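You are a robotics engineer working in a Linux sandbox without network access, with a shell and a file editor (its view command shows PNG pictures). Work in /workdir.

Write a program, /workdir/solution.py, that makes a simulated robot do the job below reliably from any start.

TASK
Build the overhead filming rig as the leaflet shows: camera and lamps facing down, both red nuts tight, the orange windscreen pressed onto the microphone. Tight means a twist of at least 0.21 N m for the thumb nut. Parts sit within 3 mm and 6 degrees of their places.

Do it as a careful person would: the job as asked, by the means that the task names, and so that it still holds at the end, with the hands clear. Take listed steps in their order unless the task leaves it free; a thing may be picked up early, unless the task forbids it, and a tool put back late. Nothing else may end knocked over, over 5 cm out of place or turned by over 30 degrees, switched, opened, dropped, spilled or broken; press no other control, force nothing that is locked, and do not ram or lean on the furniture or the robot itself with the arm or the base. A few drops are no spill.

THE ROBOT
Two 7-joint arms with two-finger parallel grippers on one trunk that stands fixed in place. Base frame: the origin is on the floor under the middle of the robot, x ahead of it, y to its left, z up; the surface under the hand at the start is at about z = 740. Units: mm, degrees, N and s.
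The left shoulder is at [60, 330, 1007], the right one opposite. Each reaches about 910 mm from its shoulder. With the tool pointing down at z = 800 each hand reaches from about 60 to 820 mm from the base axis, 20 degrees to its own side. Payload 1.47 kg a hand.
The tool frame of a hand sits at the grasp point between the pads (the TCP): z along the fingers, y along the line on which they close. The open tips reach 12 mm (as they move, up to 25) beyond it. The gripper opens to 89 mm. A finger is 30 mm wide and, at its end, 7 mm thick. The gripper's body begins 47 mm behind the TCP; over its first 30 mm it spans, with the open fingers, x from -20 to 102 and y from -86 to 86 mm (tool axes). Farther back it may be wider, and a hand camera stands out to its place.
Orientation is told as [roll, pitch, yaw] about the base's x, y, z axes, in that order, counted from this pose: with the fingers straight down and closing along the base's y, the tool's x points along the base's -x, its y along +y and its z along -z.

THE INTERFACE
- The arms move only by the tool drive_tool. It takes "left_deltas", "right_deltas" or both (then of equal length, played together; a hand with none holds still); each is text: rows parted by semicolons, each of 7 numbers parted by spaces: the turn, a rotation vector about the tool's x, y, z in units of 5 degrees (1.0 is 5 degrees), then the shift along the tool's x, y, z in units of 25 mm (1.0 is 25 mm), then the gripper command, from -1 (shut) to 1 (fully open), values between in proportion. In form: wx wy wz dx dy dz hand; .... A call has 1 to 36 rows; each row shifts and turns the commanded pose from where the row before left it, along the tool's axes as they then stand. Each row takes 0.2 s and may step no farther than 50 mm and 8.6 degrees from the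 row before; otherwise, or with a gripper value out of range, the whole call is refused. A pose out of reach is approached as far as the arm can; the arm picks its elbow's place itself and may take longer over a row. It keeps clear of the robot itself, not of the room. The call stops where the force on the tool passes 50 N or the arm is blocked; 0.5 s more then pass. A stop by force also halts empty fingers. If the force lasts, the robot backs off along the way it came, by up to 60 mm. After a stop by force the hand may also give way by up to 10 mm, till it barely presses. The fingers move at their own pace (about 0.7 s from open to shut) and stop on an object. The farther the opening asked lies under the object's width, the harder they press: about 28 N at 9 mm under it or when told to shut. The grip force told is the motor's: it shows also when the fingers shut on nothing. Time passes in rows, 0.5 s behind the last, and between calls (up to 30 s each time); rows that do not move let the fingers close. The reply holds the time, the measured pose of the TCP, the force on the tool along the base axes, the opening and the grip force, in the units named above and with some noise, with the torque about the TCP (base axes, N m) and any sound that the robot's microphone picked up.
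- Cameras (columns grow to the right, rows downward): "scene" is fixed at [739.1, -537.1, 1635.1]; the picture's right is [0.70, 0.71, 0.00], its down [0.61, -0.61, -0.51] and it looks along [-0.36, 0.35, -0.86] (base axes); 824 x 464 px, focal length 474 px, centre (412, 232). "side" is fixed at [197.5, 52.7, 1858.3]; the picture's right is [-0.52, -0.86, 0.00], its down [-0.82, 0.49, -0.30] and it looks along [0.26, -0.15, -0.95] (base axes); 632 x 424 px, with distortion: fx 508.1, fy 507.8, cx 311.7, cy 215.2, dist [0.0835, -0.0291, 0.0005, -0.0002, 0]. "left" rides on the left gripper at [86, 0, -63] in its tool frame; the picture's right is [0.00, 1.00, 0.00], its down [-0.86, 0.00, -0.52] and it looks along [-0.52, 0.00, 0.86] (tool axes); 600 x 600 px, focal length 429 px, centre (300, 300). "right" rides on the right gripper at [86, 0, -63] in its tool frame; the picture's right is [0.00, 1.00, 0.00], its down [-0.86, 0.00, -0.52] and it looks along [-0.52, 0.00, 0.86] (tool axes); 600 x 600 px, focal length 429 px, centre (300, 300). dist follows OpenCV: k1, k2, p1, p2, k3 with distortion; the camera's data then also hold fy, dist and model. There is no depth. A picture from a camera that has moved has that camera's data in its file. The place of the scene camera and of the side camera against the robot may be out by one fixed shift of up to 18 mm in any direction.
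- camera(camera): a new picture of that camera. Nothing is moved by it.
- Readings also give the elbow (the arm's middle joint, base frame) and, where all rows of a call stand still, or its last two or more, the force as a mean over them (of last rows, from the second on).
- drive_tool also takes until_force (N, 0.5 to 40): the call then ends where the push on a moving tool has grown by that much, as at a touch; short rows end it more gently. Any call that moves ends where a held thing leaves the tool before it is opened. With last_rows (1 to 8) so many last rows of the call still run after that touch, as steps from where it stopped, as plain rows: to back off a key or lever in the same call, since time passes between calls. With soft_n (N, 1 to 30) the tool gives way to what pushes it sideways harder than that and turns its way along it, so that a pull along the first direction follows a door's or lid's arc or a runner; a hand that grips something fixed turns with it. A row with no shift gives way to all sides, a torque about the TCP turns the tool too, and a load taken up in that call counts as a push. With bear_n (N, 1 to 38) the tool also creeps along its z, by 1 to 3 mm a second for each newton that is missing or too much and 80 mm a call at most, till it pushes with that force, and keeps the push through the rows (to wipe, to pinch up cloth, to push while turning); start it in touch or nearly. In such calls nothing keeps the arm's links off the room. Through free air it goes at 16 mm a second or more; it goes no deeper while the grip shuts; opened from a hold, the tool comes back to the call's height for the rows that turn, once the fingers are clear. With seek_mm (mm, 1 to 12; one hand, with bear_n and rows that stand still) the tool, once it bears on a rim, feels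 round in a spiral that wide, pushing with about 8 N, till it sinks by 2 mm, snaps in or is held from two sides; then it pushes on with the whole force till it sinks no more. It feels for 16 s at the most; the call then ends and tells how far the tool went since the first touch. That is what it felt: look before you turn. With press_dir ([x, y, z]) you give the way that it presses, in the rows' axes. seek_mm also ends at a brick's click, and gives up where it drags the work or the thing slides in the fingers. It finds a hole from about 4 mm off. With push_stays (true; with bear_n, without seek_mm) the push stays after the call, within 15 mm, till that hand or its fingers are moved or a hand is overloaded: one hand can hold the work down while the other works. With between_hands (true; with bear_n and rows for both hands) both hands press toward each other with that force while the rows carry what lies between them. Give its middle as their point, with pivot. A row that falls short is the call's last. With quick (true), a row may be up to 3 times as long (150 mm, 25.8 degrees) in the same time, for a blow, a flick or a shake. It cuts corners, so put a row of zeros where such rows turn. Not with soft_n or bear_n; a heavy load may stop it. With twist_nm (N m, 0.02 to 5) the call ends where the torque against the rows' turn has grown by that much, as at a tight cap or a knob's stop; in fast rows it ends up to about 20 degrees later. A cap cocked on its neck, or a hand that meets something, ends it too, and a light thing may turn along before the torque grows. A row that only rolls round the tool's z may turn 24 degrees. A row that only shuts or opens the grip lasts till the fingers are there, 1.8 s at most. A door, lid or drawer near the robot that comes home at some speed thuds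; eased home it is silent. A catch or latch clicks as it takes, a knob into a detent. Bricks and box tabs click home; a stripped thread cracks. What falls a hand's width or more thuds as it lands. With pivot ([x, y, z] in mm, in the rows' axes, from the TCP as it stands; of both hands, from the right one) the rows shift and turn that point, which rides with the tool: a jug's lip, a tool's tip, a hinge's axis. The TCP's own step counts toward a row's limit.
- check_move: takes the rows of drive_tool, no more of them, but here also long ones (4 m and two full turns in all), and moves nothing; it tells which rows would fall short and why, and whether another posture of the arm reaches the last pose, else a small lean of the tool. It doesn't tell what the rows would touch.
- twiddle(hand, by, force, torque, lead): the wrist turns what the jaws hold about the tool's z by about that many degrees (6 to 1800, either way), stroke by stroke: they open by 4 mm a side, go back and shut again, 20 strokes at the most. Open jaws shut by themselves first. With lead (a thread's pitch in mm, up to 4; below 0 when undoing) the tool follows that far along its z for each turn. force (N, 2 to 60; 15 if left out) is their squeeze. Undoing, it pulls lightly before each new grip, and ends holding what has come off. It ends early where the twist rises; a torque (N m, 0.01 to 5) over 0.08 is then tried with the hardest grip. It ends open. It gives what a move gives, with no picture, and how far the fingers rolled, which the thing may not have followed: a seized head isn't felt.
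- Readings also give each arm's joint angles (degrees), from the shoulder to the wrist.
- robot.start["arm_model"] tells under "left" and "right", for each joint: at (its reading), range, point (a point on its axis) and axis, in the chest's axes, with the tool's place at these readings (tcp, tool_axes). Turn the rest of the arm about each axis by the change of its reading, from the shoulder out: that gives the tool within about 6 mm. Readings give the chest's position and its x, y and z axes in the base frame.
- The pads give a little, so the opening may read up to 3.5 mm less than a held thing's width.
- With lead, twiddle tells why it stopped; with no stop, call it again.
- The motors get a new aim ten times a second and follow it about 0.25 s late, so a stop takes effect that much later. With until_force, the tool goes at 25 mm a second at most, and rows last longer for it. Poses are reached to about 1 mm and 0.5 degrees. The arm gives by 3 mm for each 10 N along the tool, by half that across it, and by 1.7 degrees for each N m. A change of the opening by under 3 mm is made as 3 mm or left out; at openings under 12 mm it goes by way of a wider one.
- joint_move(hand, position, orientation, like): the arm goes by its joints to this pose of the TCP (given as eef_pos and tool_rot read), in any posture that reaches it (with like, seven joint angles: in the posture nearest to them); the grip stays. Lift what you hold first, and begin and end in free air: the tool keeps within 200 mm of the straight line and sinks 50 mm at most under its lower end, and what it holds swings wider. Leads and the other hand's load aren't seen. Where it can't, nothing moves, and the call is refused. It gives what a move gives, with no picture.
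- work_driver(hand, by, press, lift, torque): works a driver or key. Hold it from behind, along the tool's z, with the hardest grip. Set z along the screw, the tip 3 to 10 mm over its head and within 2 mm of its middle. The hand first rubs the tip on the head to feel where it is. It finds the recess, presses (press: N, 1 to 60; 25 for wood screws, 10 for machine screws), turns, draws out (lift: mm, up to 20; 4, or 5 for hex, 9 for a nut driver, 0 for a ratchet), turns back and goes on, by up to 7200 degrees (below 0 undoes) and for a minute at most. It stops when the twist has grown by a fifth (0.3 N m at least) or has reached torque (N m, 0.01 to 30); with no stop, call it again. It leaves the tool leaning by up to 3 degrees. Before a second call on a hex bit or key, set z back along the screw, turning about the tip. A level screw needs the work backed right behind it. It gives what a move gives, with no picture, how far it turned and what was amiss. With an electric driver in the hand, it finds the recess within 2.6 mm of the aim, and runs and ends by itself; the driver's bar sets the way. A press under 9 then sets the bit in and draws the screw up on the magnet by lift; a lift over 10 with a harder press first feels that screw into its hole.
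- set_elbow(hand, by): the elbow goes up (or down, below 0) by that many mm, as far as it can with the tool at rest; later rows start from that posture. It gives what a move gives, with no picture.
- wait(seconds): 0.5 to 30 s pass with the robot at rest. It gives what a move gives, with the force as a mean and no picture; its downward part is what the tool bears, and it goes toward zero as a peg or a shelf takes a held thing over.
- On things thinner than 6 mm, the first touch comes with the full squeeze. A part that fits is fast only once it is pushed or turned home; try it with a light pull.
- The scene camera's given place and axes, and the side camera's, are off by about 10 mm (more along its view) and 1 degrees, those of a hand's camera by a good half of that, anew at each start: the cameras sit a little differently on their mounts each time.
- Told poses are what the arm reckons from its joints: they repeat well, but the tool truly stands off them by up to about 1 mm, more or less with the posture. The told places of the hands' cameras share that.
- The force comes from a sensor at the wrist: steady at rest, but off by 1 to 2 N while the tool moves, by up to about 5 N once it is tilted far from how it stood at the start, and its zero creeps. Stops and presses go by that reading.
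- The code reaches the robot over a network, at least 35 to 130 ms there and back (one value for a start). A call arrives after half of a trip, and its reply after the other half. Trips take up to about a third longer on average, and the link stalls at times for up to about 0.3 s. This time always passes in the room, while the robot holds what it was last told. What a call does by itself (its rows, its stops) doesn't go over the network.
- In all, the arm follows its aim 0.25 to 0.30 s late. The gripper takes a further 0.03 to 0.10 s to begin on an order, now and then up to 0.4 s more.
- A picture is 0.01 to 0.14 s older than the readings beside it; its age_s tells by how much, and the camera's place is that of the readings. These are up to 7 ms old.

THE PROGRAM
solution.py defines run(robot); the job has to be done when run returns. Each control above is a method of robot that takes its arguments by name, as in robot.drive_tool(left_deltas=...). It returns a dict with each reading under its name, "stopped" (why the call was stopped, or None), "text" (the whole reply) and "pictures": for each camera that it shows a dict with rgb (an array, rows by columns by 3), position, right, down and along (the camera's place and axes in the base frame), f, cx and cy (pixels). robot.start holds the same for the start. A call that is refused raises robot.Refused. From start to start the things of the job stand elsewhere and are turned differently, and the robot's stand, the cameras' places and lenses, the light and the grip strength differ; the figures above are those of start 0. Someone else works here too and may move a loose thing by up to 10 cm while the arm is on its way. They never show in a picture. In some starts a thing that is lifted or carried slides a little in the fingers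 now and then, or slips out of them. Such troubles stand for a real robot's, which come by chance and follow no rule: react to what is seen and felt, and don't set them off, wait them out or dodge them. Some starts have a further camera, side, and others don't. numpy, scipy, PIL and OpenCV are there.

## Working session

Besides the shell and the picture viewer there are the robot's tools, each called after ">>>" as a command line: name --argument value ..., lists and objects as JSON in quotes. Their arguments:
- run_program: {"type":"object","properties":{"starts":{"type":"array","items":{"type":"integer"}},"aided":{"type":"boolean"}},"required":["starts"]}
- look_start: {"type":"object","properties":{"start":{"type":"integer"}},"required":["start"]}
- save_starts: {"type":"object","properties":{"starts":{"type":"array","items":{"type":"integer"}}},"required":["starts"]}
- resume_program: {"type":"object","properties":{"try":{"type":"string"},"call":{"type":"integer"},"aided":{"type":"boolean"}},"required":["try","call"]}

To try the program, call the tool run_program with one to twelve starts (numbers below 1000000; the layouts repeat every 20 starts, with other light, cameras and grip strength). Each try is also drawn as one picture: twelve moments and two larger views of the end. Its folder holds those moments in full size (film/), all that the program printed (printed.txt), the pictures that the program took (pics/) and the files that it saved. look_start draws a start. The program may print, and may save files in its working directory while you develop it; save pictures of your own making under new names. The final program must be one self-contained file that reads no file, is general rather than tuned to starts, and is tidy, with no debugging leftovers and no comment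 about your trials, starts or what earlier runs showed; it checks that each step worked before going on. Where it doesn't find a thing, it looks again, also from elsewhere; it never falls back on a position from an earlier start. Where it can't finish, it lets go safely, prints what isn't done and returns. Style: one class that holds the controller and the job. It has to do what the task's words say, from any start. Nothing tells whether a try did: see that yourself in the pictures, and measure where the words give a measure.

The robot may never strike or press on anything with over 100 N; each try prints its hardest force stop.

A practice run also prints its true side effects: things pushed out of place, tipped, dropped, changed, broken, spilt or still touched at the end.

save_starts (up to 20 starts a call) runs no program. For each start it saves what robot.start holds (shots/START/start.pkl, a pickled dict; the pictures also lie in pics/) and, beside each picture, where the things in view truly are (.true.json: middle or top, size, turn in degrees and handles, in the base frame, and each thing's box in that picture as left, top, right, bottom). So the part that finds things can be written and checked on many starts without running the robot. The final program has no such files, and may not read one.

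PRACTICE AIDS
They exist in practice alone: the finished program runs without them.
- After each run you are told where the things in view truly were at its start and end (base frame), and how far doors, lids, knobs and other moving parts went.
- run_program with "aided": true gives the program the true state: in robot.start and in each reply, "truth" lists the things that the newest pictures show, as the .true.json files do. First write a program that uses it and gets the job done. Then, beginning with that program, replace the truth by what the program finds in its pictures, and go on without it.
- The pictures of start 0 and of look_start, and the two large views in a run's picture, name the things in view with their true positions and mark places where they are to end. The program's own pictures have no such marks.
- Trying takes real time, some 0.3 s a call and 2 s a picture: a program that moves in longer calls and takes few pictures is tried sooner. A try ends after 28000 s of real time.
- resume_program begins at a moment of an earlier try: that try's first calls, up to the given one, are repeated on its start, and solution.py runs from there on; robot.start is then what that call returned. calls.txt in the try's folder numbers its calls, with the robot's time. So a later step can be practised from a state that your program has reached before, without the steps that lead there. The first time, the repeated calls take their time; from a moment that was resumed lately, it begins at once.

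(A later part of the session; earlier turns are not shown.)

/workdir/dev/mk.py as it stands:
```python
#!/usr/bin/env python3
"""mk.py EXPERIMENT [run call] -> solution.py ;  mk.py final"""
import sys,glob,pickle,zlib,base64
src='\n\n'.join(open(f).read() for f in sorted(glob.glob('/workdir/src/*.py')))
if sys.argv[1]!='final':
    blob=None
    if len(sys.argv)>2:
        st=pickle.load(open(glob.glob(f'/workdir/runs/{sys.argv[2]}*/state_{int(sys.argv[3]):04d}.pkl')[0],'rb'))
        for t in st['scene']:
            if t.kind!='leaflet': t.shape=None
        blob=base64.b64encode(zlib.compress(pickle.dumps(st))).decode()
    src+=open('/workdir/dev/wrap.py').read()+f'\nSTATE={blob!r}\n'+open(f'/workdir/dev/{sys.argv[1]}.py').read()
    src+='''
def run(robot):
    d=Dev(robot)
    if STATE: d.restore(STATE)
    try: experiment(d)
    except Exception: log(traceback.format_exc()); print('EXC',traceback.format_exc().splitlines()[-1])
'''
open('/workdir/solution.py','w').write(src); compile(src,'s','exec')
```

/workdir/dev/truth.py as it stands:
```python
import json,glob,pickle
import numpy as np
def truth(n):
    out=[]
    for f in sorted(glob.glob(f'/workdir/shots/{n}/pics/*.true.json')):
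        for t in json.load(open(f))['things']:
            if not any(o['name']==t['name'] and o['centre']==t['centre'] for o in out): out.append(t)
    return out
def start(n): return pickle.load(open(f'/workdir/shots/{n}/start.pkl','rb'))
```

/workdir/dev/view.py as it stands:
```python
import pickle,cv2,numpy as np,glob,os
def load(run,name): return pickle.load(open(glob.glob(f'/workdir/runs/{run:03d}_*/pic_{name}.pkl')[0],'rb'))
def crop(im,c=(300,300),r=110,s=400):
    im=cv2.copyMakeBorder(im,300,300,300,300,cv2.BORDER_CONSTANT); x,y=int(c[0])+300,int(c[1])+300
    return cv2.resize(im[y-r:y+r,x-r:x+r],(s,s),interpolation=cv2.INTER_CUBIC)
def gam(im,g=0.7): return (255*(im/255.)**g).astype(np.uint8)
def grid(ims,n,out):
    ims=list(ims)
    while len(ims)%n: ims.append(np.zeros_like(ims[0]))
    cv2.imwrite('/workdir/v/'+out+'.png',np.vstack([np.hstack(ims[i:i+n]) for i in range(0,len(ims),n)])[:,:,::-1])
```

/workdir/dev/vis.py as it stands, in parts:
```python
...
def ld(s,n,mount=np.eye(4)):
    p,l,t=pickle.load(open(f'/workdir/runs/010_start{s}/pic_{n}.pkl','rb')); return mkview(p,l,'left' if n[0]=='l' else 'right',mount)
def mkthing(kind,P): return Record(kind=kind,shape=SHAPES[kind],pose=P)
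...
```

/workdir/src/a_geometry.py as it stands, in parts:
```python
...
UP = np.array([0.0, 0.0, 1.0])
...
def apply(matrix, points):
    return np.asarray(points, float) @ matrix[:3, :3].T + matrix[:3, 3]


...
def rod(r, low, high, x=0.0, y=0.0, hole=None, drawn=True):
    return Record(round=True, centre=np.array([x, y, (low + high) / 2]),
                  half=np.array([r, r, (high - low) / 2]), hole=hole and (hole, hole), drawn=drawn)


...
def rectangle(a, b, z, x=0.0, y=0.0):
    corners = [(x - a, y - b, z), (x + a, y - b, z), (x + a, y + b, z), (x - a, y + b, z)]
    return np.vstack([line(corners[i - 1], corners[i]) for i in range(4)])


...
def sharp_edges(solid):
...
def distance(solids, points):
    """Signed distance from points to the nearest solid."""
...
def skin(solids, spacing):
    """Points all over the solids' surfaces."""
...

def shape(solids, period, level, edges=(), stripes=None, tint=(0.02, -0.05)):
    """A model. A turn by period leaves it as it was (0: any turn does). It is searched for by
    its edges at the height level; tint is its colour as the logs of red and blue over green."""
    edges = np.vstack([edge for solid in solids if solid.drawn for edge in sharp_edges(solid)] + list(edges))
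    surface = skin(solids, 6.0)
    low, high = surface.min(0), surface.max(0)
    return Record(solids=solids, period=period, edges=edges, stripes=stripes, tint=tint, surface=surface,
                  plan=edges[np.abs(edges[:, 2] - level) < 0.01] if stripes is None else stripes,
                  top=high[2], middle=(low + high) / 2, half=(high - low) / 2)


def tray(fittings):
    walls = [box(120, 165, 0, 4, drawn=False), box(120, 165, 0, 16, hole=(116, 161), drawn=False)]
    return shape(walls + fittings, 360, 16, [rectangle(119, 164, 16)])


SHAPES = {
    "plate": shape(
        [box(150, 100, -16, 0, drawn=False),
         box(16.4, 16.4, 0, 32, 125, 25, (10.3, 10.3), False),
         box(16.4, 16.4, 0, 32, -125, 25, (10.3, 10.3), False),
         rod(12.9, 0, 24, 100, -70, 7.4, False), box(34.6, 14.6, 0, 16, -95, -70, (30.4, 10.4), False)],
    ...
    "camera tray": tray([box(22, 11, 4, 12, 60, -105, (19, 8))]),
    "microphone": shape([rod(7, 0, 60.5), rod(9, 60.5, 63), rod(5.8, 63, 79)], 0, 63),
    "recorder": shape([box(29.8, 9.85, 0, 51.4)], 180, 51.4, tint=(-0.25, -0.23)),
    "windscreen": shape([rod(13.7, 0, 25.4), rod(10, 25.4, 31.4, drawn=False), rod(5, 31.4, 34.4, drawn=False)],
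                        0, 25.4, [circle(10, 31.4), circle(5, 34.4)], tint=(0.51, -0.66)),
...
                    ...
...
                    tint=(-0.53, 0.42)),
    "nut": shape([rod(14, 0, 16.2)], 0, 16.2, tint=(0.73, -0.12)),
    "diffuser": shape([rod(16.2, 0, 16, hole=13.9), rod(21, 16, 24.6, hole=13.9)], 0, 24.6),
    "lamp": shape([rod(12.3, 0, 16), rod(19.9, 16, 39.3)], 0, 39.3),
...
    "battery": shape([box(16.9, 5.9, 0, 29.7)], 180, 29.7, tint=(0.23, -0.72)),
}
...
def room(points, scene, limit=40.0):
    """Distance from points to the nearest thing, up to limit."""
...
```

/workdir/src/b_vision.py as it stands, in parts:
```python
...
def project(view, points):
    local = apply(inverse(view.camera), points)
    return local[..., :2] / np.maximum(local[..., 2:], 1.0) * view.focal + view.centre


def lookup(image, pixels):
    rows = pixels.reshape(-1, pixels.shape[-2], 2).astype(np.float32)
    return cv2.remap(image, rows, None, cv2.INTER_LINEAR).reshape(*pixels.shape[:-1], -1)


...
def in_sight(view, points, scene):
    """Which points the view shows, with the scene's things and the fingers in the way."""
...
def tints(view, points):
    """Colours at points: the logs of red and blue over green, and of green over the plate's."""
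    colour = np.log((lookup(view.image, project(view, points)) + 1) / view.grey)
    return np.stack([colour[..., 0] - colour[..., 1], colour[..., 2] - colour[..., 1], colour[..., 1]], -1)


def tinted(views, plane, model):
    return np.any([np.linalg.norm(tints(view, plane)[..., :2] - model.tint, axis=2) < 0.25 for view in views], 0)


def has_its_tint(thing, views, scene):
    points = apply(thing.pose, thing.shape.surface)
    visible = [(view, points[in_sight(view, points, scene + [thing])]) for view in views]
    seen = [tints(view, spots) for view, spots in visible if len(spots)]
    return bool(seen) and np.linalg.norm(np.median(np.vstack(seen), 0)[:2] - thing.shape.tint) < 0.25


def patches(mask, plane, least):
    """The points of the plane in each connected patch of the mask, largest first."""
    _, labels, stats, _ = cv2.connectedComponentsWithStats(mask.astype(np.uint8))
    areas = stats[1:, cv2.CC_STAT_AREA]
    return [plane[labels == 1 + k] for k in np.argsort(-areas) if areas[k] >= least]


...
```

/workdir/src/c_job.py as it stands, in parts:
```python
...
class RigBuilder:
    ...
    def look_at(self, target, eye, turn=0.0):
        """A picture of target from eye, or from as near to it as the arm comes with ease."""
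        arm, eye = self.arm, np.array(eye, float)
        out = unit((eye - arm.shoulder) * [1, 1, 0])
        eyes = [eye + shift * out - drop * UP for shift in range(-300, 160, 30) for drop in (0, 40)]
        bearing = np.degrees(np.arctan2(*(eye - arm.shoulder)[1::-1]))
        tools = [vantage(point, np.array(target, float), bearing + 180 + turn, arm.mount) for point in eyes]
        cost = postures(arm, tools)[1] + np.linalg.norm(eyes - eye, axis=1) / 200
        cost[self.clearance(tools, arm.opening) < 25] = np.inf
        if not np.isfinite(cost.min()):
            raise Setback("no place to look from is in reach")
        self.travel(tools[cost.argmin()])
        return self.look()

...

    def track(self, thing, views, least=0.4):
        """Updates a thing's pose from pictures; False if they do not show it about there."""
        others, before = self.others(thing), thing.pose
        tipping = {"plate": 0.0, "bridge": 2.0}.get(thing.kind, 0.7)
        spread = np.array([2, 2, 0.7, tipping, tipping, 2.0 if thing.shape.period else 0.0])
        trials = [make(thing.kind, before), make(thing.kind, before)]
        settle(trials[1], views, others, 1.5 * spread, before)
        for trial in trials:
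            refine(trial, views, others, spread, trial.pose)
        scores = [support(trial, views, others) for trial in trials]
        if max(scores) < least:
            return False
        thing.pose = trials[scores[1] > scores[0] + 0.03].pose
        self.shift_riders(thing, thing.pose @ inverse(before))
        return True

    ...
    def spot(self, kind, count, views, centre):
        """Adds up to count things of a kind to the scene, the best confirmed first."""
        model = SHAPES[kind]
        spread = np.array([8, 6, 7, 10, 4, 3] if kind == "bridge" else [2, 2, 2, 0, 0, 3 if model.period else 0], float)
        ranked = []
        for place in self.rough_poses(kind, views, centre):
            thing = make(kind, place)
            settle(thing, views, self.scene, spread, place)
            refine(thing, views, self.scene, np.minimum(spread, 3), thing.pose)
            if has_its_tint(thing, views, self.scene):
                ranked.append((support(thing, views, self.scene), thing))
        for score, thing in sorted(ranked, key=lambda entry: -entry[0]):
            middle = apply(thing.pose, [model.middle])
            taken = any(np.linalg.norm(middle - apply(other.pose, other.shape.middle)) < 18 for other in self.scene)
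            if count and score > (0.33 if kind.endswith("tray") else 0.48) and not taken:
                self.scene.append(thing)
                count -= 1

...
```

View /workdir/v/out.png

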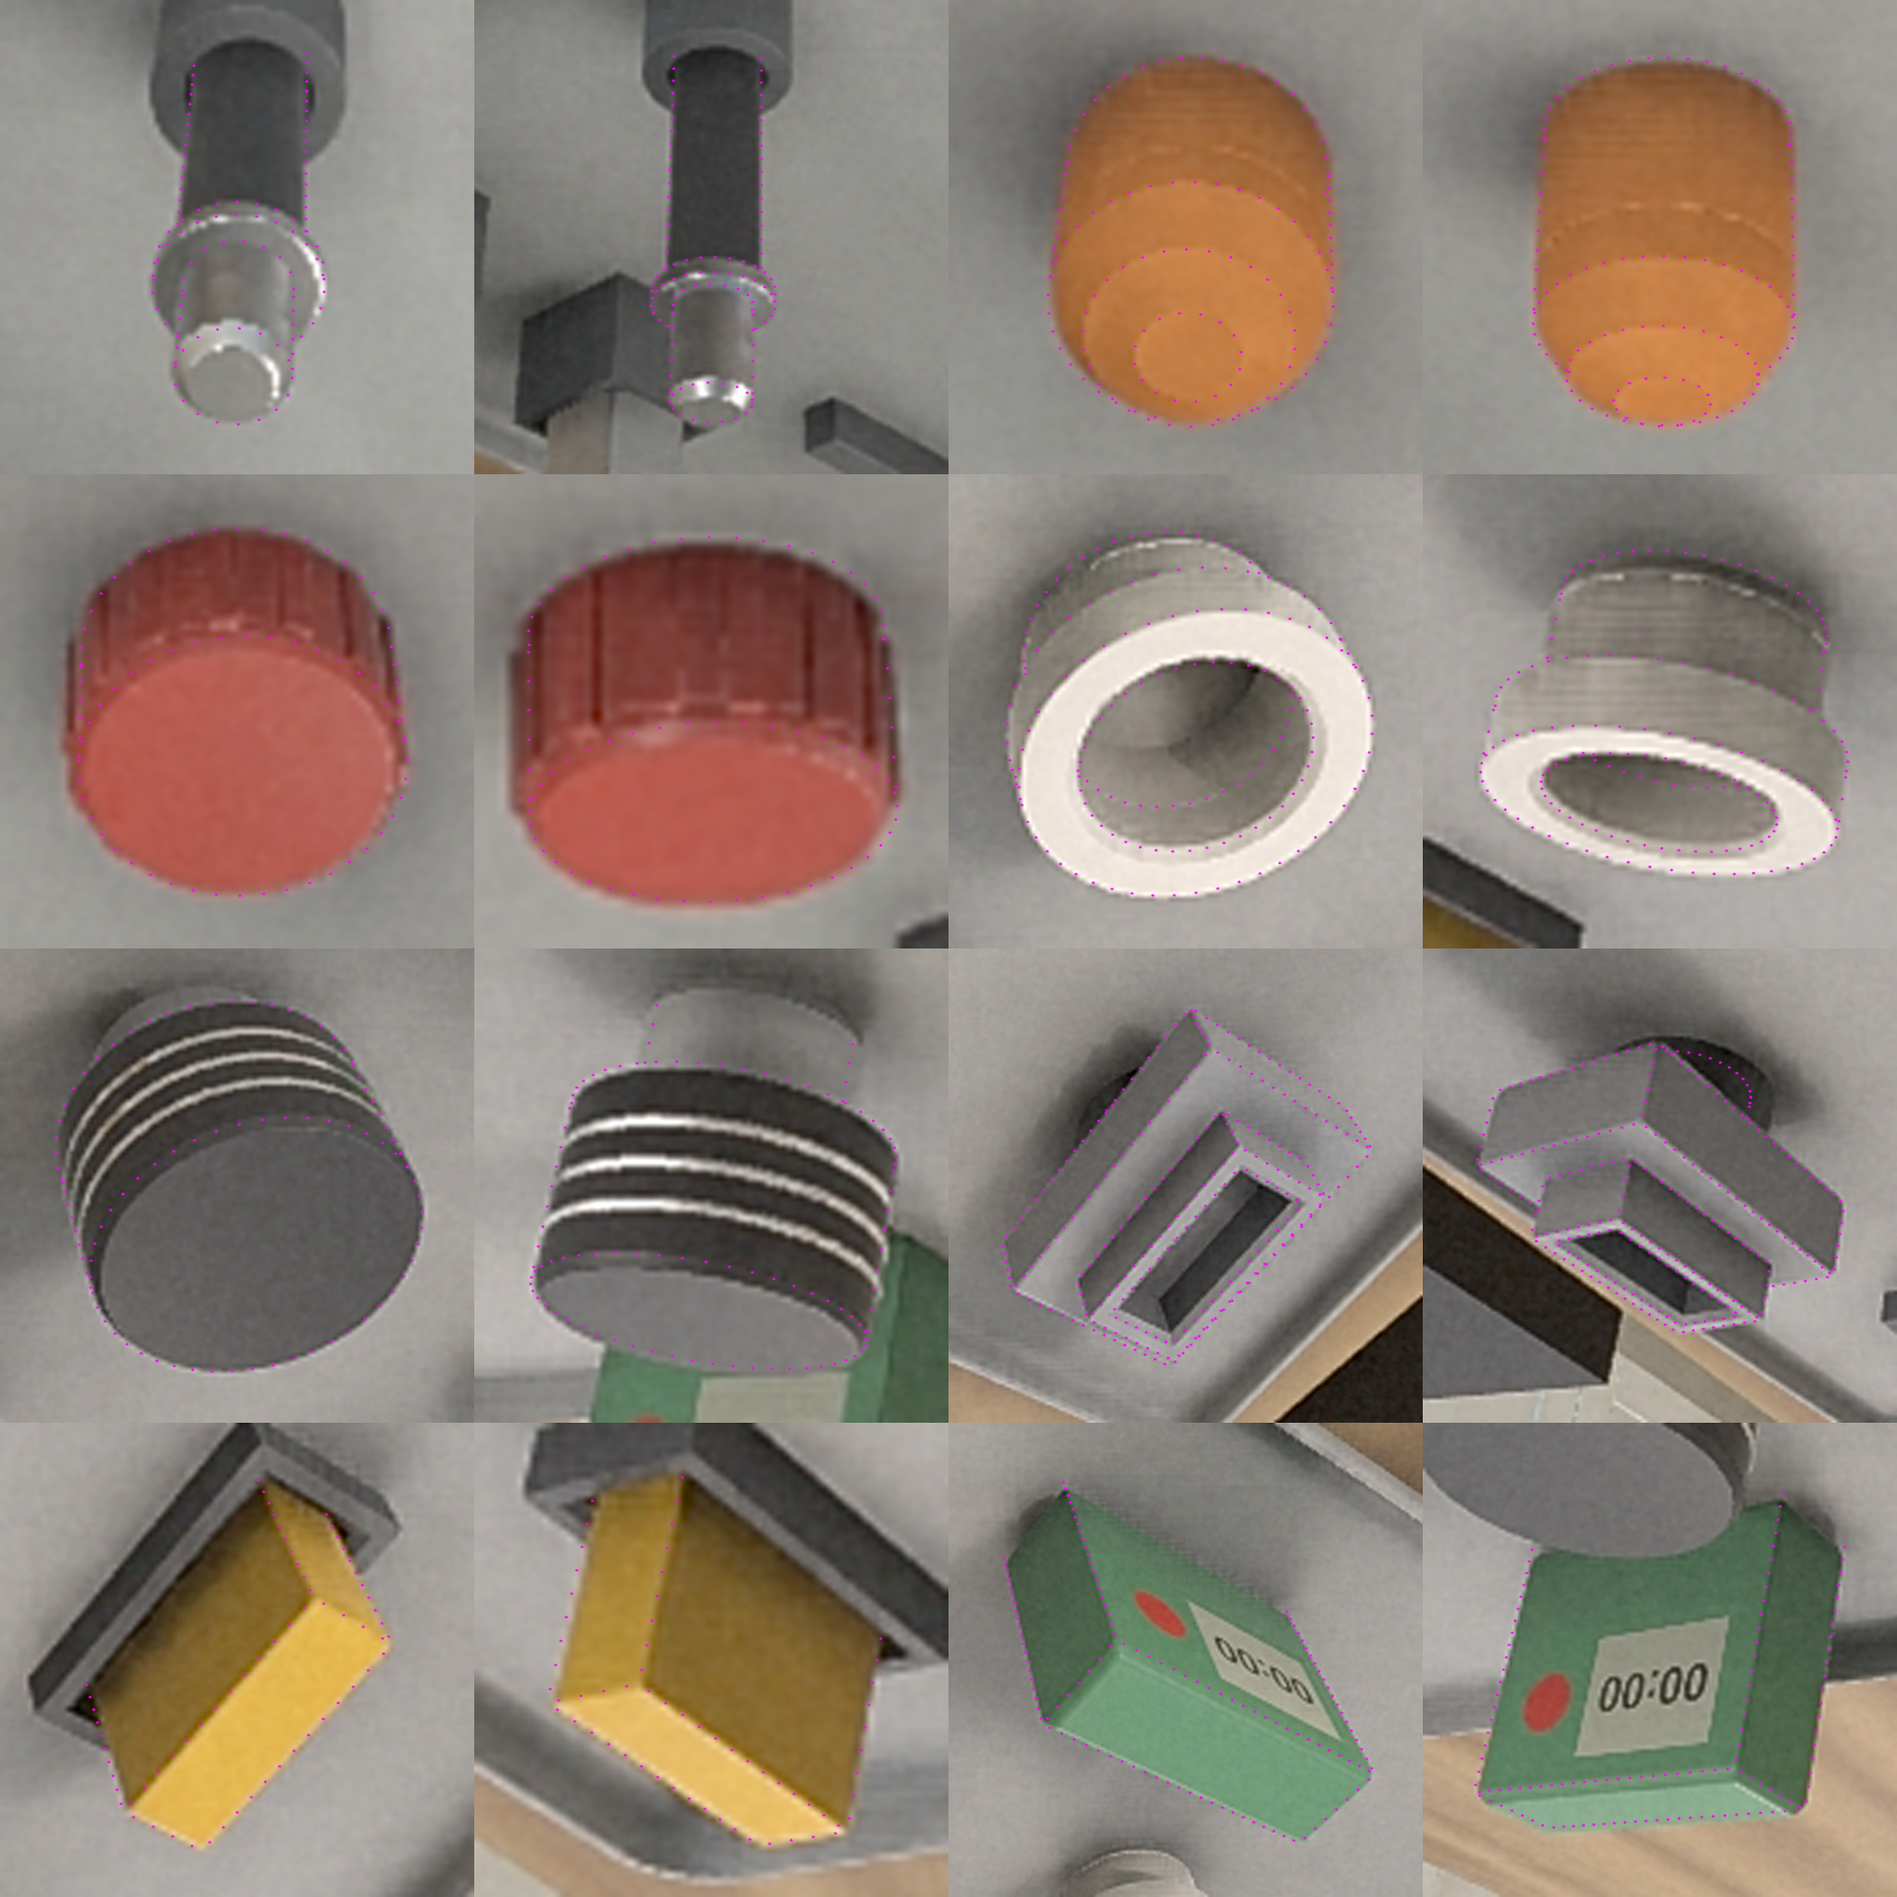

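```bash
cd /workdir; python3 - <<'E'
s=open('src/a_geometry.py').read()
a=s.index("def shape("); b=s.index("def tray(")
s=s[:a]+'''def shape(solids, period, level, edges=(), stripes=None, tint=(0.02, -0.05), light=(-9, 9), proof=0.48):
    """A model of a thing.

    period: the turn about z that leaves it as it was, 0 if any does. level: the height of the
    edges by which it is searched for. tint and light: its colour, as tints() gives it.
    proof: the share of its edges that a picture must confirm.
    """
    edges = np.vstack([edge for solid in solids if solid.drawn for edge in sharp_edges(solid)] + list(edges))
    surface, fine = skin(solids, 6.0), skin(solids, 2.5)
    tops = fine[(distance(solids, fine - 2 * UP) < -1.5) & (distance(solids, fine + 2 * UP) > 1.5)]
    low, high = surface.min(0), surface.max(0)
    return Record(solids=solids, period=period, edges=edges, stripes=stripes, tint=tint, light=light, proof=proof,
                  plan=edges[np.abs(edges[:, 2] - level) < 0.01] if stripes is None else stripes,
                  surface=surface, tops=tops[::len(tops) // 200 + 1], top=high[2],
                  middle=(low + high) / 2, half=(high - low) / 2)


'''+s[b:]
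s=s.replace("[rectangle(119, 164, 16)])","[rectangle(119, 164, 16)], proof=0.33)").replace("rod(5.8, 63, 79)], 0, 63)","rod(5.8, 63, 79)], 0, 63, proof=0.33)")
s=s.replace("24.6, hole=13.9)], 0, 24.6)","24.6, hole=13.9)], 0, 24.6, light=(0.45, 9))").replace("0, 39.3)","0, 39.3, light=(-9, 0.45))")
open('src/a_geometry.py','w').write(s)
s=open('src/b_vision.py').read()
a=s.index("def has_its_tint("); b=s.index("def patches(")
s=s[:a]+'''def has_its_colour(thing, views, scene):
    model, points = thing.shape, apply(thing.pose, thing.shape.tops)
    visible = [(view, points[in_sight(view, points, scene + [thing])]) for view in views]
    seen = [tints(view, spots) for view, spots in visible if len(spots)]
    if not seen:
        return False
    *tint, light = np.median(np.vstack(seen), 0)
    return np.linalg.norm(np.subtract(tint, model.tint)) < 0.25 and model.light[0] < light < model.light[1]


'''+s[b:]
open('src/b_vision.py','w').write(s)
s=open('src/c_job.py').read()
s=s.replace("has_its_tint","has_its_colour").replace('''            middle = apply(thing.pose, [model.middle])
            taken = any(np.linalg.norm(middle - apply(other.pose, other.shape.middle)) < 18 for other in self.scene)
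            if count and score > (0.33 if kind.endswith("tray") else 0.48) and not taken:
''','''            overlap = np.mean(room(apply(thing.pose, model.surface), self.scene) < -2.5)
            if count and score > model.proof and overlap < 0.05:
''').replace("def track(self, thing, views, least=0.4):","def track(self, thing, views):").replace("max(scores) < least","max(scores) < 0.8 * thing.shape.proof")
s=s.replace("for shift in range(-300, 160, 30) for drop in (0, 40)]","for shift in range(-300, 250, 30) for drop in (0, 40, 80)]")
open('src/c_job.py','w').write(s)
E
cat > /tmp/a.py <<'E'
exec(open('/workdir/dev/vis.py').read())
M=pickle.load(open('dev/mounts2.pkl','rb')); S=pickle.load(open('dev/scenes.pkl','rb'))
R={}
for (s,h),L in S.items():
    vs=[ld(s,f'{h}{n}',M[s,h][0]) for n in (4,5,6)]; scene=[mkthing(*x) for x in L]
    v=ld(s,h+'1',M[s,h][0]); grey=np.median(lookup(v.image,project(v,apply(M[s,h][1],np.c_[np.linspace(-80,80,50),np.full(50,50),np.zeros(50)]))),0)
    for v in vs: v.grey=grey
    for t in scene[1:]:
        pts=apply(t.pose,t.shape.tops); R.setdefault(t.kind,[]).append(np.median(np.vstack([tints(v,pts[k]) for v in vs for k in [in_sight(v,pts,scene)] if k.any()]),0))
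for k,r in R.items(): print(k,len(SHAPES[k].tops),SHAPES[k].tint,np.mean(r,0),np.min(r,0),np.max(r,0))
E
python3 /tmp/a.py
```

```text
frame tray 198 (0.02, -0.05) [ 0.01 -0.03  0.52] [ 0.   -0.05  0.42] [ 0.01 -0.02  0.71]
post 40 (0.02, -0.05) [ 0.01 -0.03  0.52] [ 0.01 -0.05  0.37] [ 0.02 -0.01  0.66]
windscreen 24 (0.51, -0.66) [ 0.63 -0.82  0.33] [ 0.61 -0.84  0.23] [ 0.63 -0.8   0.46]
nut 121 (0.73, -0.12) [ 0.96 -0.14 -0.12] [ 0.86 -0.16 -0.22] [ 1.   -0.11  0.12]
camera tray 199 (0.02, -0.05) [ 0.   -0.03  0.68] [-0.01 -0.04  0.58] [ 0.01 -0.03  0.76]
recorder 161 (-0.25, -0.23) [-0.47 -0.36  0.72] [-0.5  -0.37  0.64] [-0.42 -0.33  0.81]
diffuser 112 (0.02, -0.05) [ 0.03 -0.06  1.15] [ 0.02 -0.07  1.02] [ 0.04 -0.03  1.26]
lamp 113 (0.02, -0.05) [ 0.   -0.01 -0.2 ] [-0.01 -0.01 -0.3 ] [ 0.01 -0.   -0.08]
camera 165 (0.02, -0.05) [-0.01  0.01  0.36] [-0.02  0.    0.25] [-0.    0.01  0.51]
battery 52 (0.23, -0.72) [ 0.24 -0.99  0.93] [ 0.14 -1.09  0.84] [ 0.27 -0.85  1.05]
microphone 16 (0.02, -0.05) [ 0.02 -0.04  0.39] [ 0.02 -0.05  0.31] [ 0.02 -0.04  0.45]
```

```bash
cd /workdir; sed -i 's/tint=(0.51, -0.66)/tint=(0.63, -0.82)/; s/tint=(0.73, -0.12)/tint=(0.95, -0.14)/; s/tint=(-0.25, -0.23)/tint=(-0.47, -0.36)/; s/tint=(0.23, -0.72)/tint=(0.24, -0.95)/; s/tint=(-0.53, 0.42)/tint=(-0.55, 0.44)/' src/a_geometry.py; sed -i 's/model.tint, axis=2) < 0.25/model.tint, axis=2) < 0.3/; s/model.tint)) < 0.25/model.tint)) < 0.3/' src/b_vision.py; dev/mk.py e1
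```

```text
(no output)
```

>>> run_program --starts '[0]' --aided true

```text
start 0: the program ran to its end; ended at 102 s after 59 calls; force stops 0; side effects: none; picture: runs/014_start0/film.png
truly, at the start (base frame, mm): filming plate middle [450.0, -28.0, 764.0], turned -176.0 degrees; camera bridge middle [477.0, 367.0, 757.0], turned 1.0 degrees; square post middle [520.0, 210.0, 833.0], turned -89.0 degrees; lamp diffuser middle [383.0, -296.0, 756.0], turned -85.0 degrees; puck lamp middle [488.0, -287.0, 764.0], turned -85.0 degrees; square post middle [521.0, 145.0, 833.0], turned -89.0 degrees; lamp diffuser middle [389.0, -371.0, 756.0], turned -85.0 degrees; puck lamp middle [494.0, -362.0, 764.0], turned -85.0 degrees; video camera middle [285.0, -324.0, 765.0], turned -85.0 degrees; camera battery middle [295.0, -439.0, 759.0], turned -85.0 degrees; sound recorder middle [449.0, -441.0, 770.0], turned 5.0 degrees; microphone middle [431.0, 143.0, 784.0], turned -89.0 degrees; thumb nut middle [294.0, 210.0, 752.0], turned -89.0 degrees; thumb nut middle [296.0, 142.0, 752.0], turned -89.0 degrees; microphone windscreen middle [380.0, 207.0, 761.0], turned -89.0 degrees; camera tray middle [394.0, -370.0, 748.0], turned -85.0 degrees
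truly, at the end (base frame, mm): filming plate middle [450.0, -28.0, 764.0], turned -176.0 degrees; camera bridge middle [477.0, 367.0, 757.0], turned 1.0 degrees; square post middle [520.0, 210.0, 833.0], turned -89.0 degrees; lamp diffuser middle [383.0, -296.0, 756.0], turned -85.0 degrees; puck lamp middle [488.0, -287.0, 764.0], turned -85.0 degrees; square post middle [521.0, 145.0, 833.0], turned -89.0 degrees; lamp diffuser middle [389.0, -371.0, 756.0], turned -85.0 degrees; puck lamp middle [494.0, -362.0, 764.0], turned -85.0 degrees; video camera middle [285.0, -324.0, 765.0], turned -85.0 degrees; camera battery middle [295.0, -439.0, 759.0], turned -85.0 degrees; sound recorder middle [449.0, -441.0, 770.0], turned 5.0 degrees; microphone middle [431.0, 143.0, 784.0], turned -89.0 degrees; thumb nut middle [294.0, 210.0, 752.0], turned -89.0 degrees; thumb nut middle [296.0, 142.0, 752.0], turned -89.0 degrees; microphone windscreen middle [380.0, 207.0, 761.0], turned -89.0 degrees; frame tray middle [409.0, 228.0, 754.0], turned -89.0 degrees
EXC TypeError: list indices must be integers or slices, not numpy.bool
```

```bash
cd /workdir; dev/lg | grep -v '^  #' | grep -v ^spot | cut -c1-200
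```

```text
mount d[ 9.5 -4.2 -7.8] r[0.4 0.  0.2] plate [450.3 -27.1 757. ] [   0.     0.  -175.8]
mount d[-1.  -0.2 -4.7] r[ 0.1 -0.1  0.2] plate [450.1 -28.2 756. ] [   0.     0.  -175.9]
== checkpoint 53 survey
PLAN microphone left w 12 tilt 0 0.2s
Traceback (most recent call last):
  File "solution.py", line 1119, in run
    try: experiment(d)
         ~~~~~~~~~~^^^
  File "solution.py", line 1112, in experiment
    mic=d.fit('microphone',[p],(100,-70,0)); d.fit('recorder',[p],(-95,-70,0)); d.fit('windscreen',[mic],(0,0,63)); d.save()
  File "solution.py", line 1042, in fit
    self.pick(part, grasp)
    ~~~~~~~~~^^^^^^^^^^^^^
  File "solution.py", line 977, in pick
    if not self.track(part, [self.look()]):
           ~~~~~~~~~~^^^^^^^^^^^^^^^^^^^^^
  File "solution.py", line 1081, in track
    b=thing.pose; SCORES.clear(); r=super().track(thing, views, *a, **k); log('track',thing.kind,r,SCORES,brief(thing.pose),'moved',thing.pose[:3,3]-b[:3,3],delta(b,thing.pose).split(' r')[1],self.err
                                    ~~~~~~~~~~~~~^^^^^^^^^^^^^^^^^^^^^^^
  File "solution.py", line 833, in track
    thing.pose = trials[scores[1] > scores[0] + 0.03].pose
                 ~~~~~~^^^^^^^^^^^^^^^^^^^^^^^^^^^^^^
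TypeError: list indices must be integers or slices, not numpy.bool
```

```bash
cd /workdir && ls && wc -l src/* && cat src/a_geometry.py
```

```text
dev
pics
runs
shots
solution.py
src
start0
v
  335 src/a_geometry.py
  244 src/b_vision.py
  463 src/c_job.py
 1042 total
"""Builds the overhead filming rig of the leaflet with both arms.

Every thing is a small set of boxes and cylinders. The same models are fitted
to the edges in the hand cameras' pictures, and keep the hands off the scene.
Poses are 4 x 4 matrices; units are mm, degrees and N.
"""
import itertools
from types import SimpleNamespace as Record

import cv2
import numpy as np
from scipy.optimize import least_squares
from scipy.spatial.transform import Rotation

HANDS = ("left", "right")
SIDE = {"left": 1, "right": -1}
TABLE = 740.0
OPEN = 89.0
CAMERA_TURN = (-31.13, 0, 90)
JOINTS_LOW = np.array([-100, -48, -1, 40, -110, 18, -155])
JOINTS_HIGH = np.array([100, 100, 1, 168, 110, 150, 155])
JOINTS_EASY = np.array([10, 15, 0.1, 25, 30, 15, 70])
UP = np.array([0.0, 0.0, 1.0])


# ---------------------------------------------------------------- geometry

def pose(position=(0, 0, 0), rpy=(0, 0, 0)):
    matrix = np.eye(4)
    matrix[:3, :3] = Rotation.from_euler("xyz", rpy, degrees=True).as_matrix()
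    matrix[:3, 3] = position
    return matrix


FINGERS_DOWN = pose(rpy=(0, 180, 0))


def tool_pose(position, rpy):
    return pose(position, rpy) @ FINGERS_DOWN


def tool_angles(tool):
    return Rotation.from_matrix((tool @ FINGERS_DOWN)[:3, :3]).as_euler("xyz", degrees=True)


def inverse(matrix):
    return np.linalg.inv(matrix)


def apply(matrix, points):
    return np.asarray(points, float) @ matrix[:3, :3].T + matrix[:3, 3]


def shifted(matrix, by):
    return pose(by) @ matrix


def nudged(matrix, step, frame):
    """The pose after a shift and a rotation vector along and about the axes of frame."""
    change = pose(step[:3])
    change[:3, :3] = Rotation.from_rotvec(step[3:], degrees=True).as_matrix()
    return frame @ change @ inverse(frame) @ matrix


def unit(vectors):
    return vectors / np.maximum(np.linalg.norm(vectors, axis=-1, keepdims=True), 1e-9)


def wrap(angle, period=360.0):
    return (angle + period / 2) % period - period / 2


def heading(matrix):
    return np.degrees(np.arctan2(matrix[1, 0], matrix[0, 0]))


def lean(matrix):
    return np.degrees(np.arccos(np.clip(matrix[2, 2], -1, 1)))


def box(a, b, low, high, x=0.0, y=0.0, hole=None, drawn=True):
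    return Record(round=False, centre=np.array([x, y, (low + high) / 2]),
                  half=np.array([a, b, (high - low) / 2]), hole=hole, drawn=drawn)


def rod(r, low, high, x=0.0, y=0.0, hole=None, drawn=True):
    return Record(round=True, centre=np.array([x, y, (low + high) / 2]),
                  half=np.array([r, r, (high - low) / 2]), hole=hole and (hole, hole), drawn=drawn)


def line(start, end):
    """An edge as rows of a point and its tangent."""
    start, end = np.array(start, float), np.array(end, float)
    length = np.linalg.norm(end - start)
    inset = min(1.5 / length, 0.3)
    along = np.linspace(inset, 1 - inset, int(np.clip(length / 2.5, 2, 28)))[:, None]
    return np.hstack([start + (end - start) * along, np.tile(unit(end - start), (len(along), 1))])


def rectangle(a, b, z, x=0.0, y=0.0):
    corners = [(x - a, y - b, z), (x + a, y - b, z), (x + a, y + b, z), (x - a, y + b, z)]
    return np.vstack([line(corners[i - 1], corners[i]) for i in range(4)])


def circle(r, z, x=0.0, y=0.0):
    t = np.linspace(0, 2 * np.pi, int(np.clip(r * 3, 16, 48)), endpoint=False)
    return np.c_[x + r * np.cos(t), y + r * np.sin(t), z + 0 * t, -np.sin(t), np.cos(t), 0 * t]


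def sharp_edges(solid):
    (x, y, z), (a, b, h) = solid.centre, solid.half
    if solid.round:
        edges = [circle(a, z + h, x, y), circle(a, z - h, x, y)]
        return edges + ([circle(solid.hole[0], z + h, x, y)] if solid.hole else [])
    edges = [rectangle(a, b, z + h, x, y), rectangle(a, b, z - h, x, y)]
    edges += [line((x + i, y + j, z - h), (x + i, y + j, z + h)) for i in (-a, a) for j in (-b, b)]
    return edges + ([rectangle(*solid.hole, z + h, x, y)] if solid.hole else [])


def outline(shape, eye):
    """All edges of a shape, with its cylinders' flanks as they show from eye."""
    edges = [shape.edges]
    for solid in shape.solids:
        offset = eye[:2] - solid.centre[:2]
        r, _, h = solid.half
        if solid.round and solid.drawn and h > 2 and np.hypot(*offset) > 1.5 * r:
            towards, aside = np.arctan2(offset[1], offset[0]), np.arccos(r / np.hypot(*offset))
            for t in (towards - aside, towards + aside):
                middle = solid.centre + [r * np.cos(t), r * np.sin(t), 0]
                edges.append(line(middle - h * UP, middle + h * UP))
    return np.vstack(edges)


def crossing(origin, rays, half, is_round):
    """Where rays enter and leave an endless upright prism."""
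    if is_round:
        a = (rays[:, :2] ** 2).sum(1) + 1e-9
        b = rays[:, :2] @ origin[:2]
        root = np.sqrt(np.maximum(b * b - a * (origin[:2] @ origin[:2] - half[0] ** 2), 0))
        return (-b - root) / a, (-b + root) / a
    first, second = (-half[:2] - origin[:2]) / rays[:, :2], (half[:2] - origin[:2]) / rays[:, :2]
    return np.minimum(first, second).max(1), np.maximum(first, second).min(1)


def hidden(solids, eye, points, swell):
    """Which points lie behind the solids, each grown by swell."""
    rays = points - eye + 1e-7
    behind = np.zeros(len(points), bool)
    for solid in solids:
        origin, half = eye - solid.centre, solid.half + swell
        enter, leave = crossing(origin, rays, half, solid.round)
        low, high = (-half[2] - origin[2]) / rays[:, 2], (half[2] - origin[2]) / rays[:, 2]
        enter = np.maximum(np.maximum(enter, np.minimum(low, high)), 0)
        leave = np.minimum(np.minimum(leave, np.maximum(low, high)), 1)
        hit = enter < leave
        if solid.hole:
            hole_in, hole_out = crossing(origin, rays, np.array(solid.hole) - swell, solid.round)
            hit &= (hole_in > enter) | (hole_out < leave)
        behind |= hit
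    return behind


def distance(solids, points):
    """Signed distance from points to the nearest solid."""
    nearest = np.full(len(points), np.inf)
    for solid in solids:
        local = np.abs(points - solid.centre)
        across = np.hypot(local[:, :1], local[:, 1:2]) if solid.round else local[:, :2]
        out = np.c_[across - solid.half[:across.shape[1]], local[:, 2] - solid.half[2]]
        gap = np.linalg.norm(np.maximum(out, 0), axis=1) + np.minimum(out.max(1), 0)
        if solid.hole:
            gap = np.maximum(gap, (np.array(solid.hole)[:across.shape[1]] - across).min(1))
        nearest = np.minimum(nearest, gap)
    return nearest


def skin(solids, spacing):
    """Points all over the solids' surfaces."""
    clouds = []
    for solid in solids:
        ticks = [np.linspace(-1, 1, int(np.ceil(2 * h / spacing)) + 1) for h in solid.half]
        grid = np.stack(np.meshgrid(*ticks), -1).reshape(-1, 3)
        grid = grid[np.abs(grid).max(1) > 0.999]
        if solid.round:
            grid[:, :2] = unit(grid[:, :2]) * np.abs(grid[:, :2]).max(1, keepdims=True)
        clouds.append(solid.centre + grid * solid.half)
    return np.vstack(clouds)


def shape(solids, period, level, edges=(), stripes=None, tint=(0.02, -0.05), light=(-9, 9), proof=0.48):
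    """A model of a thing.

    period: the turn about z that leaves it as it was, 0 if any does. level: the height of the
    edges by which it is searched for. tint and light: its colour, as tints() gives it.
    proof: the share of its edges that a picture must confirm.
    """
    edges = np.vstack([edge for solid in solids if solid.drawn for edge in sharp_edges(solid)] + list(edges))
    surface, fine = skin(solids, 6.0), skin(solids, 2.5)
    tops = fine[(distance(solids, fine - 2 * UP) < -1.5) & (distance(solids, fine + 2 * UP) > 1.5)]
    low, high = surface.min(0), surface.max(0)
    return Record(solids=solids, period=period, edges=edges, stripes=stripes, tint=tint, light=light, proof=proof,
                  plan=edges[np.abs(edges[:, 2] - level) < 0.01] if stripes is None else stripes,
                  surface=surface, tops=tops[::len(tops) // 200 + 1], top=high[2],
                  middle=(low + high) / 2, half=(high - low) / 2)


def tray(fittings):
    walls = [box(120, 165, 0, 4, drawn=False), box(120, 165, 0, 16, hole=(116, 161), drawn=False)]
    return shape(walls + fittings, 360, 16, [rectangle(119, 164, 16)], proof=0.33)


SHAPES = {
    "plate": shape(
        [box(150, 100, -16, 0, drawn=False),
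         box(16.4, 16.4, 0, 32, 125, 25, (10.3, 10.3), False),
         box(16.4, 16.4, 0, 32, -125, 25, (10.3, 10.3), False),
         rod(12.9, 0, 24, 100, -70, 7.4, False), box(34.6, 14.6, 0, 16, -95, -70, (30.4, 10.4), False)],
        360, 0,
        [rectangle(16.4, 16.4, 32, 125, 25), rectangle(16.4, 16.4, 32, -125, 25),
         circle(12.9, 24, 100, -70), rectangle(34.6, 14.6, 16, -95, -70)],
        rectangle(93.76, 52.25, 0.3, 0, 25)),
    "frame tray": tray([box(15, 15, 4, 29, 85, 110, (11, 11)), box(15, 15, 4, 29, 20, 110, (11, 11)),
                        rod(12, 4, 24, 85, 20, 8), box(30, 4, 4, 14, -65, 100), box(30, 4, 4, 14, -65, -100)]),
    "camera tray": tray([box(22, 11, 4, 12, 60, -105, (19, 8))]),
    "microphone": shape([rod(7, 0, 60.5), rod(9, 60.5, 63), rod(5.8, 63, 79)], 0, 63, proof=0.33),
    "recorder": shape([box(29.8, 9.85, 0, 51.4)], 180, 51.4, tint=(-0.47, -0.36)),
    "windscreen": shape([rod(13.7, 0, 25.4), rod(10, 25.4, 31.4, drawn=False), rod(5, 31.4, 34.4, drawn=False)],
                        0, 25.4, [circle(10, 31.4), circle(5, 34.4)], tint=(0.63, -0.82)),
    "post": shape([box(9.95, 9.95, 0, 160), rod(3.7, 160, 178)], 90, 160),
    "bridge": shape([box(142.9, 26.8, 0, 8), box(34.5, 24.5, 8, 17, hole=(31.5, 21.5))], 180, 8,
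                    [circle(r, 8, x) for x, r in ((-125, 4.5), (-70, 17.3), (0, 13.3), (70, 17.3), (125, 4.5))],
                    tint=(-0.55, 0.44)),
    "nut": shape([rod(14, 0, 16.2)], 0, 16.2, tint=(0.95, -0.14)),
    "diffuser": shape([rod(16.2, 0, 16, hole=13.9), rod(21, 16, 24.6, hole=13.9)], 0, 24.6, light=(0.45, 9)),
    "lamp": shape([rod(12.3, 0, 16), rod(19.9, 16, 39.3)], 0, 39.3, light=(-9, 0.45)),
    "camera": shape([rod(12.5, 0, 14), box(29.8, 19.8, 14, 30), box(21.4, 10.4, 30, 42, hole=(18.5, 7.5))], 180, 42),
    "battery": shape([box(16.9, 5.9, 0, 29.7)], 180, 29.7, tint=(0.24, -0.95)),
}


def finger_reach(width):
    """How far the fingertips stand beyond the TCP at this opening."""
    return np.sqrt(55.0 ** 2 - (width / 2 - 9) ** 2) - 30.0


def finger_solids(width):
    tip, y = finger_reach(width), width / 2
    return [solid for s in (-1, 1) for solid in (
        box(15, 3.3, tip - 40, tip, y=s * (y + 3.3)),
        box(9, 3.5, tip - 40, tip - 9, y=s * (y + 10)),
        box(13, 10, tip - 56, tip - 38, y=s * (y + 10)))]


def body_solids(width):
    knuckle = 52 + 0.39 * width
    return [box(8, knuckle, -85, finger_reach(width) - 58), box(22, 50, -90, -46), box(36, 50, -150, -90),
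            rod(50, -290, -150), box(18, 14, -97, -60, x=93), box(25, 6, -128, -85, x=58),
            box(14, 17, -118, -79, x=-43)]


def finger_edges(width):
    """The edges of the fingers that stand out against the background in the hand's camera."""
    tip, y = finger_reach(width) - 1.5, width / 2
    return np.vstack([edge for s in (-1, 1) for edge in (
        line((-12, s * y, tip), (12, s * y, tip)),
        line((-14.5, s * y, tip - 3), (-14.5, s * y, tip - 28)),
        line((15, s * (y + 7.7), tip - 2), (15, s * (y + 7.7), tip - 12)),
        line((15, s * (y + 3), tip), (15, s * (y + 6), tip)))])


def make(kind, place):
    return Record(kind=kind, shape=SHAPES[kind], pose=place, base=None)


def room(points, scene, limit=40.0):
    """Distance from points to the nearest thing, up to limit."""
    nearest = np.full(len(points), limit)
    for thing in scene:
        local = apply(inverse(thing.pose), points)
        near = (np.abs(local - thing.shape.middle) < thing.shape.half + limit).all(1)
        nearest[near] = np.minimum(nearest[near], distance(thing.shape.solids, local[near]))
    return nearest


def straight(start, goal, stride, swing=6.0):
    """Poses from start to goal, at most stride mm and swing degrees apart."""
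    change = inverse(start) @ goal
    step = np.r_[change[:3, 3], Rotation.from_matrix(change[:3, :3]).as_rotvec(degrees=True)]
    count = int(max(np.linalg.norm(step[:3]) / stride, np.linalg.norm(step[3:]) / swing)) + 1
    return [nudged(start, step * (k + 1) / count, start) for k in range(count)]


# ---------------------------------------------------------------- arms

def linkage(arm, joints):
    """For rows of joint angles: a point on each joint's axis, the axes and the tool's pose."""
    frames, points, axes = np.tile(arm.chest, (len(joints), 1, 1)), [], []
    for point, axis, turns in zip(arm.points, arm.axes, (joints - arm.at).T):
        points.append(frames[:, :3, :3] @ point + frames[:, :3, 3])
        axes.append(frames[:, :3, :3] @ axis)
        steps = np.tile(np.eye(4), (len(joints), 1, 1))
        steps[:, :3, :3] = Rotation.from_rotvec(np.outer(turns, axis), degrees=True).as_matrix()
        steps[:, :3, 3] = point - steps[:, :3, :3] @ point
        frames = frames @ steps
    return np.stack(points, 1), np.stack(axes, 1), frames @ arm.tool


def postures(arm, tools):
    """Joint angles with the elbow on top for tool poses, and their strain: infinite out of reach."""
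    tools = np.array(tools)
    wrist = tools[:, :3, 3] - 200 * tools[:, :3, 2] - arm.shoulder
    bearing = np.degrees(np.arctan2(wrist[:, 1], wrist[:, 0]))
    twist = wrap(np.degrees(np.arctan2(-tools[:, 0, 1], tools[:, 1, 1])) - 180 - bearing)
    joints = np.tile([0.0, 10, 0, 100, 0, 70, 0], (len(tools), 1))
    joints[:, 0], joints[:, 6] = -arm.side * bearing, arm.side * twist
    free = [0, 1, 3, 4, 5, 6]
    for _ in range(25):
        points, axes, reached = linkage(arm, joints)
        turn = Rotation.from_matrix(tools[:, :3, :3] @ reached[:, :3, :3].transpose(0, 2, 1)).as_rotvec()
        error = np.c_[tools[:, :3, 3] - reached[:, :3, 3], 200 * turn]
        if np.abs(error).max() < 0.02:
            break
        rates = np.dstack([np.cross(axes, reached[:, None, :3, 3] - points), 200 * axes])[:, free]
        step = np.linalg.solve(rates @ rates.transpose(0, 2, 1) + 20 * np.eye(6), rates @ error[..., None])[..., 0]
        joints[:, free] += np.degrees(step) / np.maximum(np.abs(step).max(1, keepdims=True) / 0.4, 1)
    slack = np.minimum(joints - JOINTS_LOW, JOINTS_HIGH - joints)
    strain = (np.maximum(1 - slack / JOINTS_EASY, 0) ** 2).sum(1)
    return joints, np.where((slack.min(1) > 0) & (np.abs(error).max(1) < 0.5), strain, np.inf)


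def sweep(arm, waypoints):
    """Tool poses close together along straight lines in joint space."""
    legs = [np.linspace(start, end, int(np.abs((end - start) * [1, 1, 1, 1, 0.6, 0.6, 0.4]).max() / 2.5) + 2)
            for start, end in zip(waypoints, waypoints[1:])]
    return linkage(arm, np.vstack(legs))[2]
```

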